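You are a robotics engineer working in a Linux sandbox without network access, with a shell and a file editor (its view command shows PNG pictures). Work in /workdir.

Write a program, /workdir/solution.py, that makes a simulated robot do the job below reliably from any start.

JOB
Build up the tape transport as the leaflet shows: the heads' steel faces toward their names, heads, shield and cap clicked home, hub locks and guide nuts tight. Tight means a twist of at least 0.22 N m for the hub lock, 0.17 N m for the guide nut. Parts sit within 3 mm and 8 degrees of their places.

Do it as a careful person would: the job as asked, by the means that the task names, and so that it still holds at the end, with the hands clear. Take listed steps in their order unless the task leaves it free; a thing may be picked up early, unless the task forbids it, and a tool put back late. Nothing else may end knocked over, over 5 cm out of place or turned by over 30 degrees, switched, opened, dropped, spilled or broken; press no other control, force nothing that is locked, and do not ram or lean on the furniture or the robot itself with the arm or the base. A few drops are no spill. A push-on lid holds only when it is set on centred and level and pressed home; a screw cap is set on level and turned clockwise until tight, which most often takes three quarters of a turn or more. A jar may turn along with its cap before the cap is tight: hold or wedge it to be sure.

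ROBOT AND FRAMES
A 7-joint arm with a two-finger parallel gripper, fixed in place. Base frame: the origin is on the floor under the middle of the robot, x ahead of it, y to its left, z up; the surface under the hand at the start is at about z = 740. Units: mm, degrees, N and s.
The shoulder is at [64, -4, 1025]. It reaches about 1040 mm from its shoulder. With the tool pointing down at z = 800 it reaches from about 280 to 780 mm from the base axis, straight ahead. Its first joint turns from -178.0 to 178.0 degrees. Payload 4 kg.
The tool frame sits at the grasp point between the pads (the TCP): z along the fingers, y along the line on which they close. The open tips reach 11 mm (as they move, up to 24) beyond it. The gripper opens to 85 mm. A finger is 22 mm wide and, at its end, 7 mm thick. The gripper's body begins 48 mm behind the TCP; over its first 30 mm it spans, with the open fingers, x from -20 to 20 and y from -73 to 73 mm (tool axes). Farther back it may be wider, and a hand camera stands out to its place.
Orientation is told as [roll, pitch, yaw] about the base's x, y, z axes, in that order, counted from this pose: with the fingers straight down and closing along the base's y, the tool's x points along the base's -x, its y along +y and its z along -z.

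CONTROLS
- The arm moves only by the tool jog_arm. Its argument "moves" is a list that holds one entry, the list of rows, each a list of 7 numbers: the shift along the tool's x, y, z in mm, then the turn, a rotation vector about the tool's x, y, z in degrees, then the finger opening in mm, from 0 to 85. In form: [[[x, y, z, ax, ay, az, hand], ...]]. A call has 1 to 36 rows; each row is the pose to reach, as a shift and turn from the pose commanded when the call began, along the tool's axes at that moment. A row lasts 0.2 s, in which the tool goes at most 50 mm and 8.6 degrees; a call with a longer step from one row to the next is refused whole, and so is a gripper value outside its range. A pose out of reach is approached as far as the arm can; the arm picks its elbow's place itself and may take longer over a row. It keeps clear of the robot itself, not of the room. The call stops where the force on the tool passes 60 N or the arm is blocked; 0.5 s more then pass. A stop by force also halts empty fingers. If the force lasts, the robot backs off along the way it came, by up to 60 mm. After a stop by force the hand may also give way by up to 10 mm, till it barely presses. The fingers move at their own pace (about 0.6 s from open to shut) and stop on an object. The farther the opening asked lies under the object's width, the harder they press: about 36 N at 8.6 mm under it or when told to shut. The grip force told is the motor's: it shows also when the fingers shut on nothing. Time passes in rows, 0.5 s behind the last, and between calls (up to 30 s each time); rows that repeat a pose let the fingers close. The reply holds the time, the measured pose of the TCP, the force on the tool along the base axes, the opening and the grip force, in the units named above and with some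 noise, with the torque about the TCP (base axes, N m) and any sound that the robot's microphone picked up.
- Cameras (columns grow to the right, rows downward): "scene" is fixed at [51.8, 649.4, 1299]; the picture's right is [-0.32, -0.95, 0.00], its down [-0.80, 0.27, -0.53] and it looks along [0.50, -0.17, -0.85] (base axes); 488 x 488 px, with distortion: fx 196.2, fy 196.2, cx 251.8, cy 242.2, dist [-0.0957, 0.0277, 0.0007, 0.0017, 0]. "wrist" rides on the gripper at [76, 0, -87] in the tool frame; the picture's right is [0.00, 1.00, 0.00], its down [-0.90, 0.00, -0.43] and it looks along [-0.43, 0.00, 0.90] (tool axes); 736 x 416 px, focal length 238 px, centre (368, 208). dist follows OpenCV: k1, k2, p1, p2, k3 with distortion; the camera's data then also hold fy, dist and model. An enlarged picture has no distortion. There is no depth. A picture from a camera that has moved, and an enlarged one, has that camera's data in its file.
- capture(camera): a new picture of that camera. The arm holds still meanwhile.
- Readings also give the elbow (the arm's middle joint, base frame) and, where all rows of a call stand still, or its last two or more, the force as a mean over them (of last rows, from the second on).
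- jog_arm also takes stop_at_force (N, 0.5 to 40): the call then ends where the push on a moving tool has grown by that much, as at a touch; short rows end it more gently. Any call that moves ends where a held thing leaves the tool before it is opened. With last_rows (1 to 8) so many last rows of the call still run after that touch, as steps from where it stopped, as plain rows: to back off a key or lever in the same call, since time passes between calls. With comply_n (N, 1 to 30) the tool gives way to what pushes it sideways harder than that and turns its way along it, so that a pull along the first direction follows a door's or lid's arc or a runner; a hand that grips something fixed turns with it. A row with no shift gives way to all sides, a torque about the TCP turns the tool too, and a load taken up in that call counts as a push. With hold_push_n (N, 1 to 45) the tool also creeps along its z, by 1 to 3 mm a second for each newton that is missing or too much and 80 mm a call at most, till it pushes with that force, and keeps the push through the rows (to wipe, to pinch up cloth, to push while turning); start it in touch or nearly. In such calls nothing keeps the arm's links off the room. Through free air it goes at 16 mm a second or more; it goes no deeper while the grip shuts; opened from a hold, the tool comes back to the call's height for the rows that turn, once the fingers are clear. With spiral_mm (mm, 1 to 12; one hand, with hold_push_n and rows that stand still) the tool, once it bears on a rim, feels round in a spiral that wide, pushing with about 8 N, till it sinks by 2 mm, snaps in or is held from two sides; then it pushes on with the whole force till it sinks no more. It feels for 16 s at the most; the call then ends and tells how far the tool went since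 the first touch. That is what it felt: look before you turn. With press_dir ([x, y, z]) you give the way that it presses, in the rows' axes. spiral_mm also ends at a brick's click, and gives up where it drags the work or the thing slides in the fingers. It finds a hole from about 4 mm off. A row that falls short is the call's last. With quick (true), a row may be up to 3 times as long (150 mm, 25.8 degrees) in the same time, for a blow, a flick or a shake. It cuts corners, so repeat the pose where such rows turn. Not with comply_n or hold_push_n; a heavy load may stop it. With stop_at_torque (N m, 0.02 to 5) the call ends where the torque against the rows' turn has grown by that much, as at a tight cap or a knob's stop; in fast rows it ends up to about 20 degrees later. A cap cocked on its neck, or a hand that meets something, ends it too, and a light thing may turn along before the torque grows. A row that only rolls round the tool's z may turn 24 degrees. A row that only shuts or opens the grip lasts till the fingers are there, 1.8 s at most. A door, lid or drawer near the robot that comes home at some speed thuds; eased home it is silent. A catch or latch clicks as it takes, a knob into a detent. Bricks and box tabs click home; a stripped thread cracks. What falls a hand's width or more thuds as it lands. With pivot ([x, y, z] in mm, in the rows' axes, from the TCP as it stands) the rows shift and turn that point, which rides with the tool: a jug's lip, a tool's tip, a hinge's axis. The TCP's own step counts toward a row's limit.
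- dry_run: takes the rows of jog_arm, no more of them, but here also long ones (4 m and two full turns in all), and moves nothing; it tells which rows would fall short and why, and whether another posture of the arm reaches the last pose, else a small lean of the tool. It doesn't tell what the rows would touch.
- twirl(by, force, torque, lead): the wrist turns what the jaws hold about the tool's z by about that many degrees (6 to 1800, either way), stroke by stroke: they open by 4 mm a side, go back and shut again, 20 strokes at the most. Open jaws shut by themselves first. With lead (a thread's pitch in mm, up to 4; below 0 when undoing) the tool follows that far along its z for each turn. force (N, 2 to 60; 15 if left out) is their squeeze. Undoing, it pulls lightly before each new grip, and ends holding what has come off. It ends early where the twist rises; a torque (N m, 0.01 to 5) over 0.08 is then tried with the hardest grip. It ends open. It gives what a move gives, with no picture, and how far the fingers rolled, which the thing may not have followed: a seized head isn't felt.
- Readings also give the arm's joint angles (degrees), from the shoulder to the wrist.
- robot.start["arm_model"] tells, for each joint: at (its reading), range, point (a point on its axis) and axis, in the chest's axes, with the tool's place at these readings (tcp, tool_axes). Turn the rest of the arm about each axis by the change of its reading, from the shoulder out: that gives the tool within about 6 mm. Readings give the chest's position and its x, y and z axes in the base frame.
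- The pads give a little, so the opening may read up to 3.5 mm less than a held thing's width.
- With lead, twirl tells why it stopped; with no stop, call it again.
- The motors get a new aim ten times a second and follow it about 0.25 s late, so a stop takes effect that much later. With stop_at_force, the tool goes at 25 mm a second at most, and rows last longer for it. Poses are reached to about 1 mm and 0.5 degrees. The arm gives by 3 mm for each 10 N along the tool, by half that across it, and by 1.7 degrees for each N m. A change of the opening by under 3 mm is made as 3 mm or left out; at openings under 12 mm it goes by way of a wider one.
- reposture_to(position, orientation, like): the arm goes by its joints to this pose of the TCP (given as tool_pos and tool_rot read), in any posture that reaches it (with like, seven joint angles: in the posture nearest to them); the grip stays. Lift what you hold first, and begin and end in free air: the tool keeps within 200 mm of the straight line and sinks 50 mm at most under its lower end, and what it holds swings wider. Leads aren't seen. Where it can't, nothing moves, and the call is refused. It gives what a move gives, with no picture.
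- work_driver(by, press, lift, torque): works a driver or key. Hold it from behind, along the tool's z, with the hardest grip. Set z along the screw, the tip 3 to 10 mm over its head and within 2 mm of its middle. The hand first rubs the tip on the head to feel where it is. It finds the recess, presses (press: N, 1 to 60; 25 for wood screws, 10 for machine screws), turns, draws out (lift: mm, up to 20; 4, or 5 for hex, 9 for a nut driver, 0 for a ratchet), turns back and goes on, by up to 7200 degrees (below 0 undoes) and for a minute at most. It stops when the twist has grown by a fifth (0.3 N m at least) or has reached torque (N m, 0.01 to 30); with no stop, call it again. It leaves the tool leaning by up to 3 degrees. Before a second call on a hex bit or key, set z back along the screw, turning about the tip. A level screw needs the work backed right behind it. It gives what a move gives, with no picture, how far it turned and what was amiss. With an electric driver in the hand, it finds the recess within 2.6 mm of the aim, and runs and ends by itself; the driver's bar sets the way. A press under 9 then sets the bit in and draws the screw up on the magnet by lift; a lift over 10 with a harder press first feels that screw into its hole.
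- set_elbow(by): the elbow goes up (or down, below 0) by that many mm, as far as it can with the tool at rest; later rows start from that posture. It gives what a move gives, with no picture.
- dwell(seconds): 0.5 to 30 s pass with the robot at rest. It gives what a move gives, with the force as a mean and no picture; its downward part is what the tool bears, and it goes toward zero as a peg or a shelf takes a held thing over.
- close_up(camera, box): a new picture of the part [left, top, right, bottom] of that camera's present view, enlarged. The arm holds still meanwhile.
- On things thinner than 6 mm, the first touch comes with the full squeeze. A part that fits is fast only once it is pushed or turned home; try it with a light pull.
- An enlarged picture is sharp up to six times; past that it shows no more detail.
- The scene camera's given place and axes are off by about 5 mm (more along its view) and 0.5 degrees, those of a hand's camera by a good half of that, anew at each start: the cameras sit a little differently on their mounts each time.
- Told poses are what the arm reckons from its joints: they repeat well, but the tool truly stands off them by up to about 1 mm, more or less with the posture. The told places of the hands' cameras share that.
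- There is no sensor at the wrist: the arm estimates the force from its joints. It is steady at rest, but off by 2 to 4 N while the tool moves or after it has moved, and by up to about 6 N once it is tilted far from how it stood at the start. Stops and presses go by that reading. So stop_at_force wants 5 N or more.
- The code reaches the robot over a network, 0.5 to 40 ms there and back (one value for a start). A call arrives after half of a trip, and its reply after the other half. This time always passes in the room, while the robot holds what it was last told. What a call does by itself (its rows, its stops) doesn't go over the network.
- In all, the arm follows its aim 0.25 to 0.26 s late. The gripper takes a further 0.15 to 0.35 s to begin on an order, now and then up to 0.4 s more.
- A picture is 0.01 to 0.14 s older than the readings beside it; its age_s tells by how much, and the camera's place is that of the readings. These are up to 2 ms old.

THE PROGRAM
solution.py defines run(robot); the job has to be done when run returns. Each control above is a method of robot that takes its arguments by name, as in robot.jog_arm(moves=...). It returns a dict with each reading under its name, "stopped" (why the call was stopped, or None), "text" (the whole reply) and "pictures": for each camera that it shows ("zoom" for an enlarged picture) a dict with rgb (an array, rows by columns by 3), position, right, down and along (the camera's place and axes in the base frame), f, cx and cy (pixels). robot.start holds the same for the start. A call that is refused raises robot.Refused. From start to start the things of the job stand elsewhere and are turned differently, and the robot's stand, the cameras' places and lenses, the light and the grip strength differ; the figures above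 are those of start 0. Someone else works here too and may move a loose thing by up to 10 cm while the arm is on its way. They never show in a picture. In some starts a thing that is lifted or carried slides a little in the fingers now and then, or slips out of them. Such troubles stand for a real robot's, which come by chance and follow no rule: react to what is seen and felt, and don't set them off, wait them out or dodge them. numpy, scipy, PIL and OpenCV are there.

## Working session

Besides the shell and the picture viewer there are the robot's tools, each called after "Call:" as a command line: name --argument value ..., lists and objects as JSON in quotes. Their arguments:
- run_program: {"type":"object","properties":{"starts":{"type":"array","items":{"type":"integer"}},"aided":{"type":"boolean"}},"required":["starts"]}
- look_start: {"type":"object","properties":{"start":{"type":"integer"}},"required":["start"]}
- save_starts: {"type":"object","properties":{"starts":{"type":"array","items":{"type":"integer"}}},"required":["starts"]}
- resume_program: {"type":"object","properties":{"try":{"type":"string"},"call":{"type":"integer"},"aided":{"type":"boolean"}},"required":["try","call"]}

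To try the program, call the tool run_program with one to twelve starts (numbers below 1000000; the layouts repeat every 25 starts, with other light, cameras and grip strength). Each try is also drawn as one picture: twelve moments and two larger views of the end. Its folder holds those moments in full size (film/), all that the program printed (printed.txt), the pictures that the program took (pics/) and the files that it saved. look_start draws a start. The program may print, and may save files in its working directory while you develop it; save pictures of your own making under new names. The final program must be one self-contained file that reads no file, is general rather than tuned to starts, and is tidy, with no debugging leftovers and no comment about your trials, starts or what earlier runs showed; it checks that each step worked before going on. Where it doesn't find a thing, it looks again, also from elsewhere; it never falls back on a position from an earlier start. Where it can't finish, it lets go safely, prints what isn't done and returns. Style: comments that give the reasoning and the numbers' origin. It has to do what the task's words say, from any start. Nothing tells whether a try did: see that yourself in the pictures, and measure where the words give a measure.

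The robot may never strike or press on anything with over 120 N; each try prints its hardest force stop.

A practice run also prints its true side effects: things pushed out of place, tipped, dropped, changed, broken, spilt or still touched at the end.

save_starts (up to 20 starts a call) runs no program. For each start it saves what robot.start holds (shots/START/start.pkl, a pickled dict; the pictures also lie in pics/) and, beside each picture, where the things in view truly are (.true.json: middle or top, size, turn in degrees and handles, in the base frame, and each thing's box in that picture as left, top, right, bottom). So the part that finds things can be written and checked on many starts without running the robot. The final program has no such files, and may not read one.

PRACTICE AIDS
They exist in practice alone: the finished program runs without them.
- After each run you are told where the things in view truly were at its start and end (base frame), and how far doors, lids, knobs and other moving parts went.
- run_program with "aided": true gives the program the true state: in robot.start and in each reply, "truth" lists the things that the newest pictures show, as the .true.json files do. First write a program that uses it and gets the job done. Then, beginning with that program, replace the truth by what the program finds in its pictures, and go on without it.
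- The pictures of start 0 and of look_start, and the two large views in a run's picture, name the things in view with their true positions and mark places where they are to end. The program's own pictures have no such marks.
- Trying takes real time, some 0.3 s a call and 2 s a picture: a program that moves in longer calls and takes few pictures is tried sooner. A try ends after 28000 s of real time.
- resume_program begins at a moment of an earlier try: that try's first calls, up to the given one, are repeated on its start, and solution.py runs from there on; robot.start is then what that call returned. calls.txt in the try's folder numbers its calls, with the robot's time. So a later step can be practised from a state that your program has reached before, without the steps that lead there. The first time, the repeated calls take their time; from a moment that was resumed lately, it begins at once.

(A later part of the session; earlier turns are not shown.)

View /workdir/view/a.png

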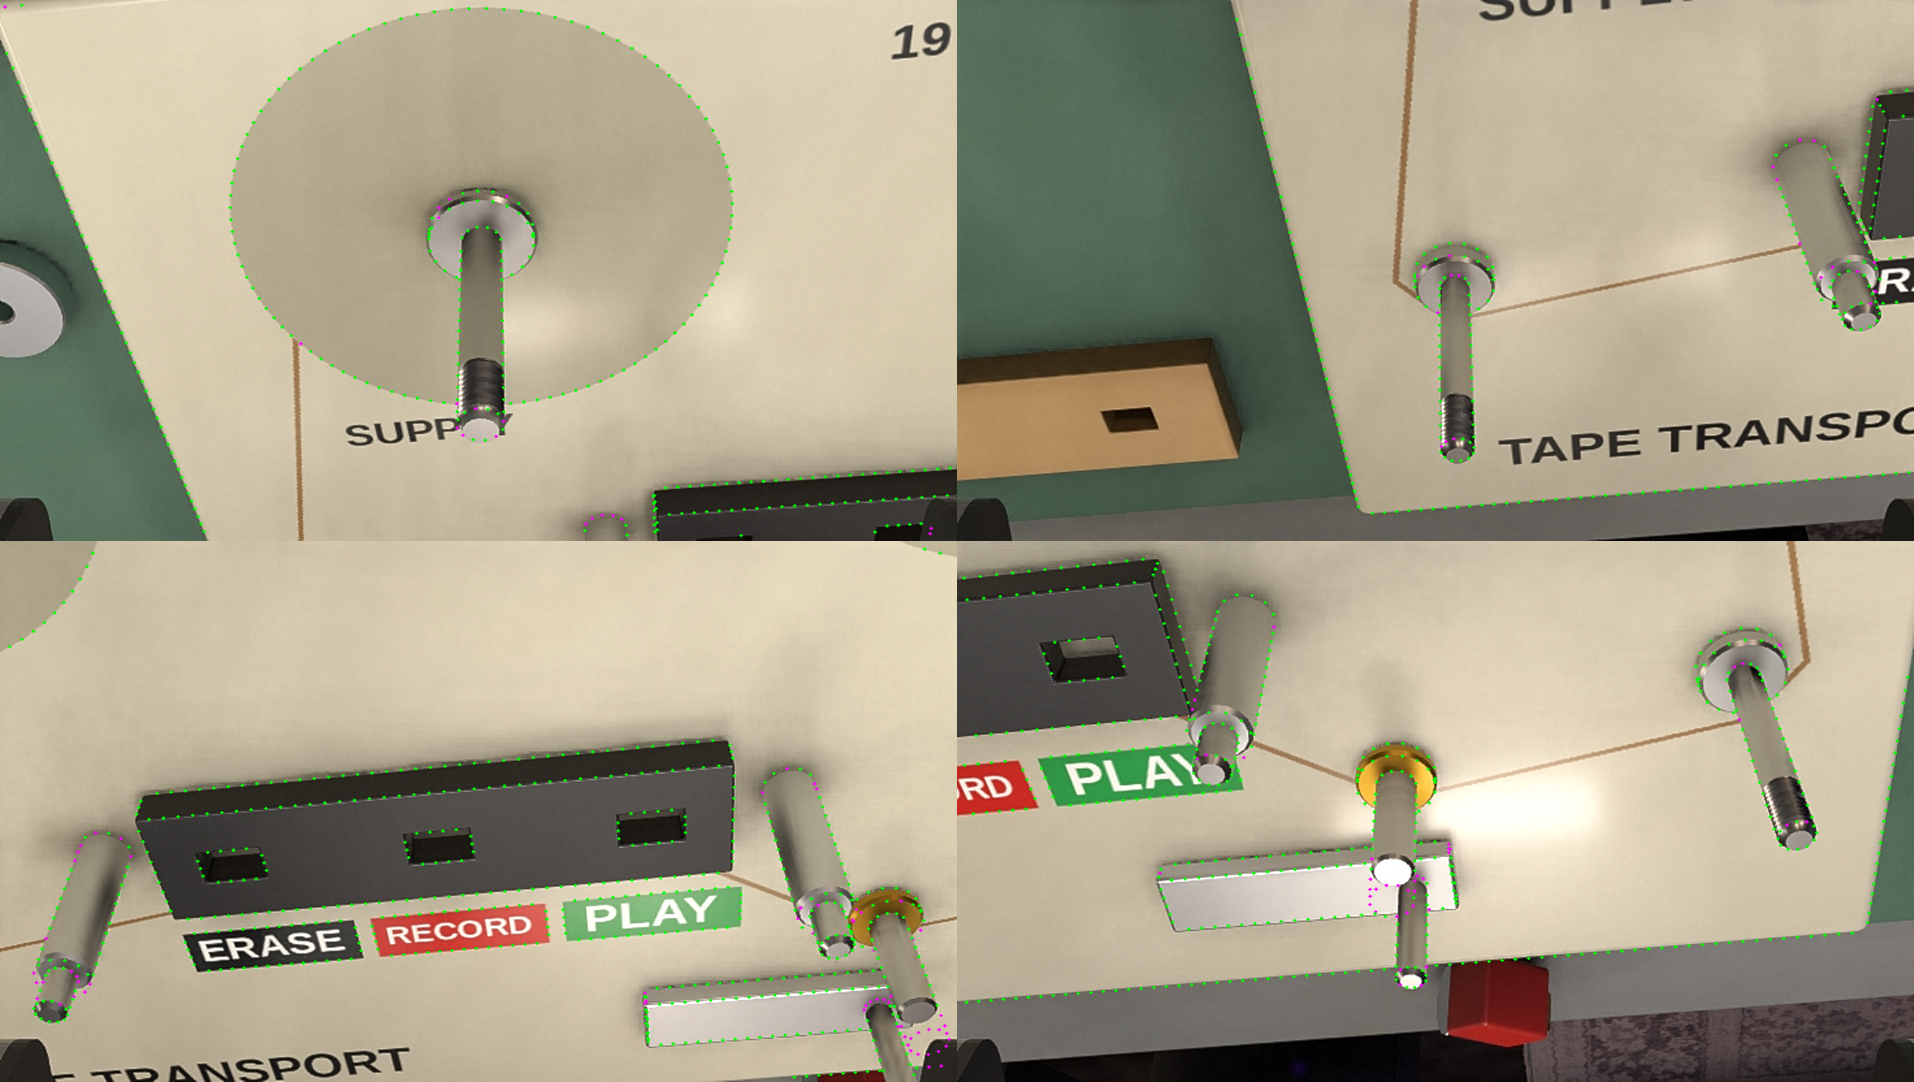

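```bash
cd /workdir && ls -la . dev view | head -100 && wc -l dev/*.py
```

```text
.:
total 48
drwxr-xr-x  8 agent agent  4096 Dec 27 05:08 .
drwxr-xr-x 22 root  root   4096 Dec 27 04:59 ..
drwxr-xr-x  2 agent agent  4096 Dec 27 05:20 dev
drwxr-xr-x  2 agent agent  4096 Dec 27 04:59 pics
drwxr-xr-x 23 agent agent  4096 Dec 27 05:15 runs
drwxr-xr-x 22 agent agent  4096 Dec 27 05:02 shots
-rw-r--r--  1 agent agent 11330 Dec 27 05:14 solution.py
drwxr-xr-x  3 agent agent  4096 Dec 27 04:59 start0
drwxr-xr-x  2 agent agent  4096 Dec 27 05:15 view

dev:
total 108
drwxr-xr-x 2 agent agent  4096 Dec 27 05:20 .
drwxr-xr-x 8 agent agent  4096 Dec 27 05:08 ..
-rw-r--r-- 1 agent agent  2265 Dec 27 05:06 base.py
-rw-r--r-- 1 agent agent  2348 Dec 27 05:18 bundle.py
-rw-r--r-- 1 agent agent  1365 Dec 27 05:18 deck0.py
-rw-r--r-- 1 agent agent  1615 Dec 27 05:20 deckfit.pkl
-rw-r--r-- 1 agent agent  1113 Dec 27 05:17 draw.py
-rw-r--r-- 1 agent agent   670 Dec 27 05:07 k.py
-rw-r--r-- 1 agent agent   650 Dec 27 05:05 m.py
-rw-r--r-- 1 agent agent  1094 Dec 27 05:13 mat0.py
-rw-r--r-- 1 agent agent   680 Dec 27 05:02 mont.py
-rw-r--r-- 1 agent agent  1679 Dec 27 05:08 p0_head.py
-rw-r--r-- 1 agent agent  4457 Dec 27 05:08 p1_arm.py
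-rw-r--r-- 1 agent agent  2632 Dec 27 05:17 p2_cam.py
-rw-r--r-- 1 agent agent  8862 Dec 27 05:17 p3_shape.py
-rw-r--r-- 1 agent agent  1008 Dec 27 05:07 rect.py
-rw-r--r-- 1 agent agent 23169 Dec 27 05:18 t.py
-rw-r--r-- 1 agent agent   610 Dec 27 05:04 tr.py
-rw-r--r-- 1 agent agent  1459 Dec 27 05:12 util.py

view:
total 31452
drwxr-xr-x 2 agent agent    4096 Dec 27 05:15 .
drwxr-xr-x 8 agent agent    4096 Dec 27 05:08 ..
-rw-r--r-- 1 agent agent 2229373 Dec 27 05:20 a.png
-rw-r--r-- 1 agent agent 3454802 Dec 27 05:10 b.png
-rw-r--r-- 1 agent agent 4470932 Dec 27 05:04 leaf.png
-rw-r--r-- 1 agent agent  501452 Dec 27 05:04 leafw.png
-rw-r--r-- 1 agent agent 3486170 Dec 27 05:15 mos0.png
-rw-r--r-- 1 agent agent 3115954 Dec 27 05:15 mos1.png
-rw-r--r-- 1 agent agent 2876558 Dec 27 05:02 scenes0.png
-rw-r--r-- 1 agent agent 2907829 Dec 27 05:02 scenes1.png
-rw-r--r-- 1 agent agent  439704 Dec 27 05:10 w0.png
-rw-r--r-- 1 agent agent  427044 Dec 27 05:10 w1.png
-rw-r--r-- 1 agent agent  427592 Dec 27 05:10 w10.png
-rw-r--r-- 1 agent agent  437363 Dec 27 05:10 w11.png
-rw-r--r-- 1 agent agent  420469 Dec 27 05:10 w12.png
-rw-r--r-- 1 agent agent  465467 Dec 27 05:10 w13.png
-rw-r--r-- 1 agent agent  356712 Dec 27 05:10 w14.png
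-rw-r--r-- 1 agent agent  443138 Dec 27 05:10 w15.png
-rw-r--r-- 1 agent agent  496270 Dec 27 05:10 w16.png
-rw-r--r-- 1 agent agent  466723 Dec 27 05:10 w17.png
-rw-r--r-- 1 agent agent  441585 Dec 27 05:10 w18.png
-rw-r--r-- 1 agent agent  471621 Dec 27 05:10 w19.png
-rw-r--r-- 1 agent agent  444993 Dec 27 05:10 w2.png
-rw-r--r-- 1 agent agent  511138 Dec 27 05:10 w3.png
-rw-r--r-- 1 agent agent  518520 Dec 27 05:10 w4.png
-rw-r--r-- 1 agent agent  414856 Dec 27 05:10 w5.png
-rw-r--r-- 1 agent agent  540181 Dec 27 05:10 w6.png
-rw-r--r-- 1 agent agent  455132 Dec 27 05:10 w7.png
-rw-r--r-- 1 agent agent  400739 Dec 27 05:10 w8.png
-rw-r--r-- 1 agent agent  520191 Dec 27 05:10 w9.png
   39 dev/base.py
   42 dev/bundle.py
   11 dev/deck0.py
   21 dev/draw.py
   14 dev/k.py
   15 dev/m.py
   20 dev/mat0.py
   12 dev/mont.py
   66 dev/p0_head.py
   95 dev/p1_arm.py
   53 dev/p2_cam.py
  176 dev/p3_shape.py
   17 dev/rect.py
  476 dev/t.py
   13 dev/tr.py
   29 dev/util.py
 1099 total
```

```bash
cd /workdir && cat dev/p0_head.py dev/p1_arm.py dev/p2_cam.py
```

```text
"""Builds up the tape transport with one arm and its wrist camera."""
import itertools
import math

import cv2
import numpy as np
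from scipy.spatial.transform import Rotation

UP = np.array([0.0, 0.0, 1.0])
FLIP = np.diag([-1.0, 1.0, -1.0])        # tool axes at roll = pitch = yaw = 0


def unit(v):
    v = np.asarray(v, float)
    return v / np.maximum(np.linalg.norm(v, axis=-1, keepdims=True), 1e-12)


def turn(axis, degrees):
    return Rotation.from_rotvec(unit(axis) * math.radians(degrees)).as_matrix()


def swing(a, b):
    """The shortest rotation that takes direction a to direction b."""
    axis = np.cross(a, b)
    if np.linalg.norm(axis) < 1e-9:
        axis = np.cross(a, np.eye(3)[np.argmin(np.abs(a))])
    return turn(axis, angle(a, b))


def angle(a, b):
    return math.degrees(math.acos(np.clip(unit(a) @ unit(b), -1, 1)))


def heading(degrees):
    return np.array([math.cos(math.radians(degrees)), math.sin(math.radians(degrees)), 0.0])


def frame(R=np.eye(3), p=(0, 0, 0)):
    T = np.eye(4)
    T[:3, :3], T[:3, 3] = R, p
    return T


def shift(x=0.0, y=0.0, z=0.0):
    return frame(p=(x, y, z))


def inv(T):
    return frame(T[:3, :3].T, -T[:3, :3].T @ T[:3, 3])


def apply(T, points):
    return np.asarray(points, float) @ T[:3, :3].T + T[:3, 3]


def twist(v):
    """A small motion: three shifts in mm, then a rotation vector in radians."""
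    return frame(Rotation.from_rotvec(v[3:]).as_matrix(), v[:3])


def apart(A, B):
    """Distance (mm) and angle (degrees) between two poses."""
    cos = (np.trace(A[:3, :3].T @ B[:3, :3]) - 1) / 2
    return np.linalg.norm(A[:3, 3] - B[:3, 3]), math.degrees(math.acos(np.clip(cos, -1, 1)))


class Kinematics:
    """The arm as a ball shoulder, an elbow and a ball wrist: exact to about a centimetre."""

    def __init__(self, start):
        model = start["arm_model"]
        points = np.array(model["point"]) + start["chest position"]
        tcp = np.array(model["tcp"]) + start["chest position"]
        self.shoulder = np.array([points[0, 0], points[0, 1], points[1, 2]])
        self.upper = np.linalg.norm(points[3] - points[1])
        self.fore = np.linalg.norm(points[5] - points[3])
        self.hand = np.linalg.norm(tcp - points[5])
        self.limit = np.array(model["range"])[:, 1]

    def joints(self, T, swivel=0.0):
        """Joint angles for poses T (n, 4, 4) with the elbow swung from the top; also the reach left."""
        z = T[:, :3, 2]
        line = T[:, :3, 3] - self.hand * z - self.shoulder
        dist = np.linalg.norm(line, axis=1)
        spare = self.upper + self.fore - dist
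        d = np.minimum(dist, self.upper + self.fore - 1e-3)[:, None]
        n = unit(line)
        top = unit(UP - n * n[:, 2:])
        s = math.radians(swivel)
        out = math.cos(s) * top + math.sin(s) * np.cross(n, top)
        run = (self.upper ** 2 - self.fore ** 2 + d ** 2) / (2 * d)
        upper = unit(run * n + np.sqrt(np.maximum(self.upper ** 2 - run ** 2, 0)) * out)
        fore = unit(d * n - self.upper * upper)

        def about(a, b, axis):
            return np.arctan2((np.cross(a, b) * axis).sum(-1), (a * b).sum(-1))

        hinge2, hinge4, hinge6 = unit(np.cross(UP, upper)), np.cross(out, n), unit(np.cross(fore, z))
        hinge6 = hinge6 * np.where((hinge6 * hinge4).sum(1) < -0.5, -1, 1)[:, None]
        q = [np.arctan2(upper[:, 1], upper[:, 0]), about(UP, upper, hinge2), about(hinge2, hinge4, -upper),
             about(upper, fore, hinge4), about(hinge4, hinge6, -fore), about(fore, z, hinge6),
             about(hinge6, -T[:, :3, 1], -z)]
        return np.degrees(np.stack(q, 1)), spare


class Arm:
    """Moves the tool along straight lines between poses, which are 4 x 4 frames in the base frame."""

    def __init__(self, robot):
        self.robot = robot
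        self.kin = Kinematics(robot.start)
        self.opening = 85.0
        self.note(robot.start)

    def note(self, reply):
        self.reply = reply
        R = Rotation.from_euler("xyz", reply["tool_rot"], degrees=True).as_matrix() @ FLIP
        self.pose = frame(R, reply["tool_pos"])
        return reply

    def rows(self, path, opening):
        back = inv(self.pose)
        steps = [back @ T for T in path]
        return [[*map(float, D[:3, 3]), *map(float, Rotation.from_matrix(D[:3, :3]).as_rotvec(degrees=True)),
                 float(opening)] for D in steps]

    def follow(self, path, opening=None, **options):
        self.opening = self.opening if opening is None else opening
        for first in range(0, len(path), 36):
            self.note(self.robot.jog_arm(moves=[self.rows(path[first:first + 36], self.opening)], **options))
            if self.reply["stopped"]:
                break
        return self.reply

    @staticmethod
    def line(A, B, step=45.0, roll=0.0):
        """Poses from A to B; the tool's z swings the short way, and roll adds whole turns about it."""
        za, zb = A[:3, 2], B[:3, 2]
        lean = Rotation.from_matrix(swing(za, zb)).as_rotvec()
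        rest = (swing(za, zb) @ A[:3, :3]).T @ B[:3, :3]
        spin = math.degrees(math.atan2(rest[1, 0], rest[0, 0])) + roll
        n = math.ceil(max(np.linalg.norm(B[:3, 3] - A[:3, 3]) / step, math.hypot(angle(za, zb), spin) / 7.5, 1))
        return [frame(Rotation.from_rotvec(lean * s).as_matrix() @ A[:3, :3] @ turn(UP, spin * s),
                      A[:3, 3] + (B[:3, 3] - A[:3, 3]) * s) for s in np.arange(1, n + 1) / n]

    def move(self, T, step=45.0, opening=None, **options):
        return self.follow(self.line(self.pose, T, step), opening, **options)

    def sweep(self, T, **options):
        """Like move, but rolling the way round that keeps the last joint off its end."""
        q7 = self.reply["joint angles"][6]
        best = None
        for roll in (0, 360, -360):
            path = self.line(self.pose, T, roll=roll)
            q = self.kin.joints(np.array([self.pose] + path))[0][:, 6]
            end = np.unwrap(np.r_[q7, q], period=360)[-1]
            if best is None or abs(end) < best[0]:
                best = abs(end), path
        return self.follow(best[1], **options)


class View:
    """A picture with its camera; `pose` takes camera axes (right, down, along) to the base frame."""

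    def __init__(self, picture, mount=np.eye(4), tool=None):
        self.rgb = picture["rgb"]
        self.f, self.fy = picture["f"], picture.get("fy", picture["f"])
        self.centre = np.array([picture["cx"], picture["cy"]], float)
        self.dist = picture.get("dist")
        axes = Rotation.from_matrix(np.c_[picture["right"], picture["down"], picture["along"]]).as_matrix()
        self.told = frame(axes, picture["position"])
        self.pose = self.told @ mount
        self.tool = tool
        self.covers = []            # bodies in front of the scene, as (shape, pose)
        self.cached = None

    def gradients(self):
        """Colour gradients, evened out between light and shade, and the size of their grain."""
        if self.cached is None:
            image = cv2.GaussianBlur(self.rgb.astype(np.float32), (0, 0), 0.8)
            level = cv2.GaussianBlur(image.mean(2), (0, 0), 6)[..., None]
            gain = 1 / (8 * np.sqrt(level + 20) * 10)
            gx, gy = (cv2.Sobel(image, cv2.CV_32F, *d) * gain for d in ((1, 0), (0, 1)))
            grain = np.median(np.linalg.norm(gx[::3, ::3], axis=2))
            self.cached = gx, gy, max(1.2 * grain, 0.006)
        return self.cached

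    def project(self, points):
        local = apply(inv(self.pose), points)
        xy = local[..., :2] / np.maximum(local[..., 2:], 1.0)
        if self.dist is not None:
            k1, k2, p1, p2, k3 = self.dist
            x, y = xy[..., 0], xy[..., 1]
            r2 = x * x + y * y
            gain = 1 + r2 * (k1 + r2 * (k2 + r2 * k3))
            xy = np.stack([x * gain + 2 * p1 * x * y + p2 * (r2 + 2 * x * x),
                           y * gain + 2 * p2 * x * y + p1 * (r2 + 2 * y * y)], -1)
        return xy * [self.f, self.fy] + self.centre - 0.5

    def ray(self, pixels):
        xy = (np.asarray(pixels, float) + 0.5 - self.centre) / [self.f, self.fy]
        return unit(np.concatenate([xy, np.ones_like(xy[..., :1])], -1) @ self.pose[:3, :3].T)

    def inside(self, pixels, margin=1):
        h, w = self.rgb.shape[:2]
        return ((pixels >= margin) & (pixels <= np.array([w, h]) - 1 - margin)).all(-1)

    def plan(self, plane, xs, ys):
        """The picture laid onto a plane (rows follow ys, columns xs), and where that is in view."""
        x, y = np.meshgrid(xs, ys)
        pixels = self.project(apply(plane, np.dstack([x, y, 0 * x]))).astype(np.float32)
        return cv2.remap(self.rgb, pixels[..., 0], pixels[..., 1], cv2.INTER_LINEAR), self.inside(pixels)
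```

```bash
cd /workdir && cat dev/p3_shape.py dev/mat0.py dev/util.py
```

```text
class Shape:
    """A body made of upright cylinders and boxes, with the edges that a camera sees on it.

    rounds: (x, y, radius, z0, z1); boxes: (x0, x1, y0, y1, z0, z1); rings (x, y, radius, z) and
    panels (x0, x1, y0, y1, z) are outlines drawn on its level faces: holes and printing.
    """

    def __init__(self, rounds=(), boxes=(), rings=(), panels=(), pitch=2.0):
        self.rounds = np.array(rounds, float).reshape(-1, 5)
        self.boxes = np.array(boxes, float).reshape(-1, 6)
        self.pitch = pitch
        pieces = []

        def ring(x, y, r, z):
            a = np.linspace(0, 2 * np.pi, max(12, round(2 * np.pi * r / pitch)), endpoint=False) + 0.1
            pieces.append(np.c_[x + r * np.cos(a), y + r * np.sin(a), z + 0 * a, -np.sin(a), np.cos(a), 0 * a])

        def line(a, b):
            a, b = np.array(a, float), np.array(b, float)
            n = max(3, round(np.linalg.norm(b - a) / pitch))
            pieces.append(np.c_[a + np.outer((np.arange(n) + 1) / (n + 1), b - a), np.tile(unit(b - a), (n, 1))])

        def panel(x0, x1, y0, y1, z):
            corners = [(x0, y0, z), (x1, y0, z), (x1, y1, z), (x0, y1, z)]
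            for i in range(4):
                line(corners[i - 1], corners[i])

        for x, y, r, z0, z1 in self.rounds:
            ring(x, y, r, z0)
            ring(x, y, r, z1)
        for x0, x1, y0, y1, z0, z1 in self.boxes:
            panel(x0, x1, y0, y1, z0)
            panel(x0, x1, y0, y1, z1)
            for x, y in itertools.product((x0, x1), (y0, y1)):
                line((x, y, z0), (x, y, z1))
        for item in rings:
            ring(*item)
        for item in panels:
            panel(*item)
        self.fixed = np.vstack(pieces)
        self.walls = np.array([(x, y, r, z, side) for x, y, r, z0, z1 in self.rounds for side in (-1, 1)
                               for z in np.linspace(z0, z1, max(2, round((z1 - z0) / pitch)) + 2)[1:-1]])

    def hides(self, points, eye, shrink=0.1):
        """Whether the body stands between each point and the eye (both in its own frame)."""
        way = eye - points
        way = np.where(np.abs(way) < 1e-9, 1e-9, way)
        hidden = np.zeros(way.shape[:-1], bool)
        for box in self.boxes:
            a, b = (box[0::2] + shrink - points) / way, (box[1::2] - shrink - points) / way
            enter, leave = np.minimum(a, b).max(-1), np.maximum(a, b).min(-1)
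            hidden |= (enter < leave) & (leave > 0) & (enter < 1)
        flat = (way[..., :2] ** 2).sum(-1)
        for x, y, r, z0, z1 in self.rounds:
            off = points[..., :2] - (x, y)
            mid = -(off * way[..., :2]).sum(-1) / flat
            half = np.sqrt(np.maximum(mid ** 2 - ((off ** 2).sum(-1) - (r - shrink) ** 2) / flat, 0))
            a, b = (z0 + shrink - points[..., 2]) / way[..., 2], (z1 - shrink - points[..., 2]) / way[..., 2]
            enter, leave = np.maximum(mid - half, np.minimum(a, b)), np.minimum(mid + half, np.maximum(a, b))
            hidden |= (enter < leave) & (leave > 0) & (enter < 1)
        return hidden

    def edges(self, eyes):
        """Edge points, their directions and whether they show, for eyes (n, 3) in the body's frame."""
        items = np.broadcast_to(self.fixed, (len(eyes),) + self.fixed.shape)
        if len(self.walls):
            x, y, r, z, side = self.walls.T
            dx, dy = eyes[:, :1] - x, eyes[:, 1:2] - y
            a = np.arctan2(dy, dx) + side * np.arccos(np.minimum(r / np.maximum(np.hypot(dx, dy), 1e-6), 1))
            sides = np.stack([x + r * np.cos(a), y + r * np.sin(a), z + 0 * a, 0 * a, 0 * a, 1 + 0 * a], -1)
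            items = np.concatenate([items, sides], 1)
        points, directions = items[..., :3], items[..., 3:]
        sight = unit(eyes[:, None] - points)
        end_on = np.abs((sight * directions).sum(-1)) > 0.96
        return points, directions, ~self.hides(points, eyes[:, None]) & ~end_on


def sample(image, pixels):
    flat = np.ascontiguousarray(pixels, np.float32).reshape(-1, pixels.shape[-2], 2)
    out = cv2.remap(image, flat, None, cv2.INTER_LINEAR, borderMode=cv2.BORDER_REPLICATE)
    return out.reshape(pixels.shape[:-1] + image.shape[2:])


def match_edges(shape, pose, view, reach, covers=()):
    """Looks up to `reach` mm to both sides of each of the model's edges for the picture's edge.

    Returns the points (base frame), their normals in the picture, the offsets found (px), the
    clearness of each (0 to 1), the scale (px per mm) and the points' numbers in the model.
    """
    eye = view.pose[:3, 3]
    points, directions, shown = (a[0] for a in shape.edges(apply(inv(pose), eye[None])))
    points, directions = apply(pose, points), directions @ pose[:3, :3].T
    pixels = view.project(points)
    depth = (points - eye) @ view.pose[:3, 2]
    shown = shown & view.inside(pixels, 3) & (depth > 30)
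    for cover, place in (*view.covers, *covers):
        if shown.any():
            shown[shown] = ~cover.hides(apply(inv(place), points[shown]), apply(inv(place), eye))
    index = np.flatnonzero(shown)
    if not len(index):
        return None
    points, pixels, scale = points[index], pixels[index], view.f / depth[index]
    along = unit(view.project(points + 0.1 * directions[index]) - pixels)
    normal = along[:, ::-1] * (1, -1)
    span = np.maximum(reach * scale, 1.5)
    n = int(min(span.max(), 40) * 2) + 2
    steps = np.arange(-n, n + 1) * 0.5
    gx, gy, noise = view.gradients()
    energy = 0
    for slide in (-1.5, 0.0, 1.5):
        spots = (pixels + slide * along)[:, None] + steps[:, None] * normal[:, None]
        energy = energy + np.stack([sample(gx, spots), sample(gy, spots)], -1) / 3
    across = np.linalg.norm((energy * normal[:, None, None]).sum(-1), axis=-1)
    lengthwise = np.linalg.norm((energy * along[:, None, None]).sum(-1), axis=-1)
    left, mid, right = across[:, :-2], across[:, 1:-1], across[:, 2:]
    strength = np.maximum(mid - 1.5 * lengthwise[:, 1:-1] - noise, 0) * ((mid >= left) & (mid > right))
    clear = strength / (strength + 2 * noise)
    near = np.exp(-(steps[1:-1] / span[:, None]) ** 2) * (np.abs(steps[1:-1]) <= span[:, None])
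    pick = (np.arange(len(index)), np.argmax(clear * strength ** 0.25 * near, 1))
    bend = np.minimum(left[pick] - 2 * mid[pick] + right[pick], -1e-6)
    offset = steps[1:-1][pick[1]] + 0.25 * np.clip((left[pick] - right[pick]) / bend, -1, 1)
    return points, normal, offset, clear[pick] * (near[pick] > 0), scale, index


def pixel_jacobian(view, points, normal, about):
    """How far each point moves along its normal (px) for a twist of the points about a frame."""
    local = apply(inv(view.pose), points)
    z = local[:, 2:]
    pull = view.f / z * np.c_[normal, -(normal * local[:, :2]).sum(1, keepdims=True) / z]
    pull = pull @ view.pose[:3, :3].T @ about[:3, :3]
    return np.c_[pull, np.cross(apply(inv(about), points), pull)]


def edge_weights(offset, clear, scale, reach):
    width = np.maximum(0.5 * reach * scale, 0.7)
    return clear ** 2 / (1 + (offset / width) ** 2) ** 2 / (0.3 + 0.1 * scale) ** 2


def fit_pose(shape, pose, views, reaches=(3, 2, 1.2, 0.8, 0.5), covers=(), anchor=None):
    """Moves the model until its edges lie on those of the pictures.

    anchor = (pose, frame, spreads): what is known beforehand, as six spreads (mm, radians) along
    and about that frame's axes.
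    """
    for reach in np.repeat(reaches, 2):
        H, g = np.diag([0.3] * 3 + [60.0] * 3), np.zeros(6)
        for view in views:
            found = match_edges(shape, pose, view, reach, covers)
            if found is not None:
                points, normal, offset, clear, scale, _ = found
                J = pixel_jacobian(view, points, normal, pose)
                weight = edge_weights(offset, clear, scale, reach)
                H += J.T @ (J * weight[:, None])
                g += J.T @ (weight * offset)
        if anchor is not None:
            known, axes, spreads = anchor
            turned = Rotation.from_matrix(known[:3, :3] @ pose[:3, :3].T).as_rotvec()
            A = np.kron(np.eye(2), axes[:3, :3].T @ pose[:3, :3]) / np.array(spreads)[:, None]
            miss = np.r_[(known[:3, 3] - pose[:3, 3]) @ axes[:3, :3], turned @ axes[:3, :3]] / spreads
            H += A.T @ A
            g += A.T @ miss
        pose = pose @ twist(np.linalg.solve(H, g))
    return pose


def edge_support(shape, pose, views, covers=(), slack=0.6):
    """For each edge point in view, how well the picture bears it out (0 to 1)."""
    marks = []
    for view in views:
        found = match_edges(shape, pose, view, 1.5 * slack, covers)
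        if found is not None:
            _, _, offset, clear, scale, _ = found
            marks.append(clear * np.exp(-(offset / np.maximum(slack * scale, 1.0)) ** 2))
    return np.concatenate(marks) if marks else np.zeros(0)


MAT = (876.0, 314.0)
def find_mat(view):
    cell = 8.0
    xs, ys = np.arange(-900, 900, cell), np.arange(0, 1100, cell)
    x, y = np.meshgrid(np.abs(np.arange(-61, 62)) * cell, np.abs(np.arange(-26, 27)) * cell)
    inner = (x < MAT[0] / 2) & (y < MAT[1] / 2)
    wings, border = inner & (x > 190), ~inner & (x > 190)
    kernel = (wings / wings.sum() - border / border.sum()).astype(np.float32)
    best = None
    for az in np.arange(-90, 90, 1.5):
        plane = frame(turn(UP, az - 90), (0, 0, 748))
        image, seen = view.plan(plane, xs, ys)
        c = np.log(image.astype(np.float32) + 20)
        tint = np.minimum(c[..., 1] - c[..., 0], c[..., 1] - c[..., 2])
        usual = np.median(tint[seen & (image.max(2) > 60)]) if seen.any() else 0
        score = cv2.filter2D(np.clip(tint - usual, 0, 0.15) * seen / 0.15, -1, kernel, borderType=cv2.BORDER_CONSTANT)
        row, col = np.unravel_index(np.argmax(score), score.shape)
        if best is None or score[row, col] > best[0]:
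            best = score[row, col], plane @ shift(xs[col], ys[row])
    return best[1], best[0]
import pickle
np.set_printoptions(precision=2,suppress=True,linewidth=200)
LOG=open('log.txt','a')
def log(*a):
    print(*a,file=LOG,flush=True)
def keep(name,reply):
    pickle.dump(reply,open(name+'.pkl','wb'))
    for k,p in reply['pictures'].items(): cv2.imwrite(name+'.png',p['rgb'][:,:,::-1])
CAM=frame(np.c_[[0,1,0],[-0.9027,0,-0.4301],[-0.4301,0,0.9027]],[76,0,-87])
def tool_pose(p,az,tilt=0,roll=0):
    # camera on the far side (az), tool leaning outward by tilt
    x=heading(az); R=np.c_[x,np.cross(-UP,x),-UP]
    return frame(turn(np.cross(x,UP),tilt)@R@turn(UP,roll),p)
def aim(arm,P,halfw,name):
    c=arm.pose@CAM; l=apply(inv(c),P); u,v=l[:2]/l[2]*237.7+[368,208]
    w=max(62,halfw*237.7/l[2]); h=w*416/736
    u=np.clip(u,w,736-w); v=np.clip(v,h,416-h)
    r=arm.robot.close_up(camera='wrist',box=[int(u-w),int(v-h),int(u+w),int(v+h)]); keep(name,r); return r
def look_pose(P,az,tilt,d,roll=0,up=0):
    T=tool_pose([0,0,0],az,tilt,roll)
    ray=T[:3,:3]@turn([0,1,0],up)@CAM[:3,2]
    T[:3,3]=P-ray*d-T[:3,:3]@CAM[:3,3]
    return T
def repost(arm,T):
    q=arm.kin.joints(T[None])[0][0]
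    rpy=Rotation.from_matrix(T[:3,:3]@FLIP).as_euler('xyz',degrees=True)
    return arm.note(arm.robot.reposture_to(position=[float(v) for v in T[:3,3]],orientation=[float(v) for v in rpy],like=[float(v) for v in q]))
def err(T,arm):
    return np.r_[arm.pose[:3,3]-T[:3,3],Rotation.from_matrix(arm.pose[:3,:3]@T[:3,:3].T).as_rotvec(degrees=True)]
```

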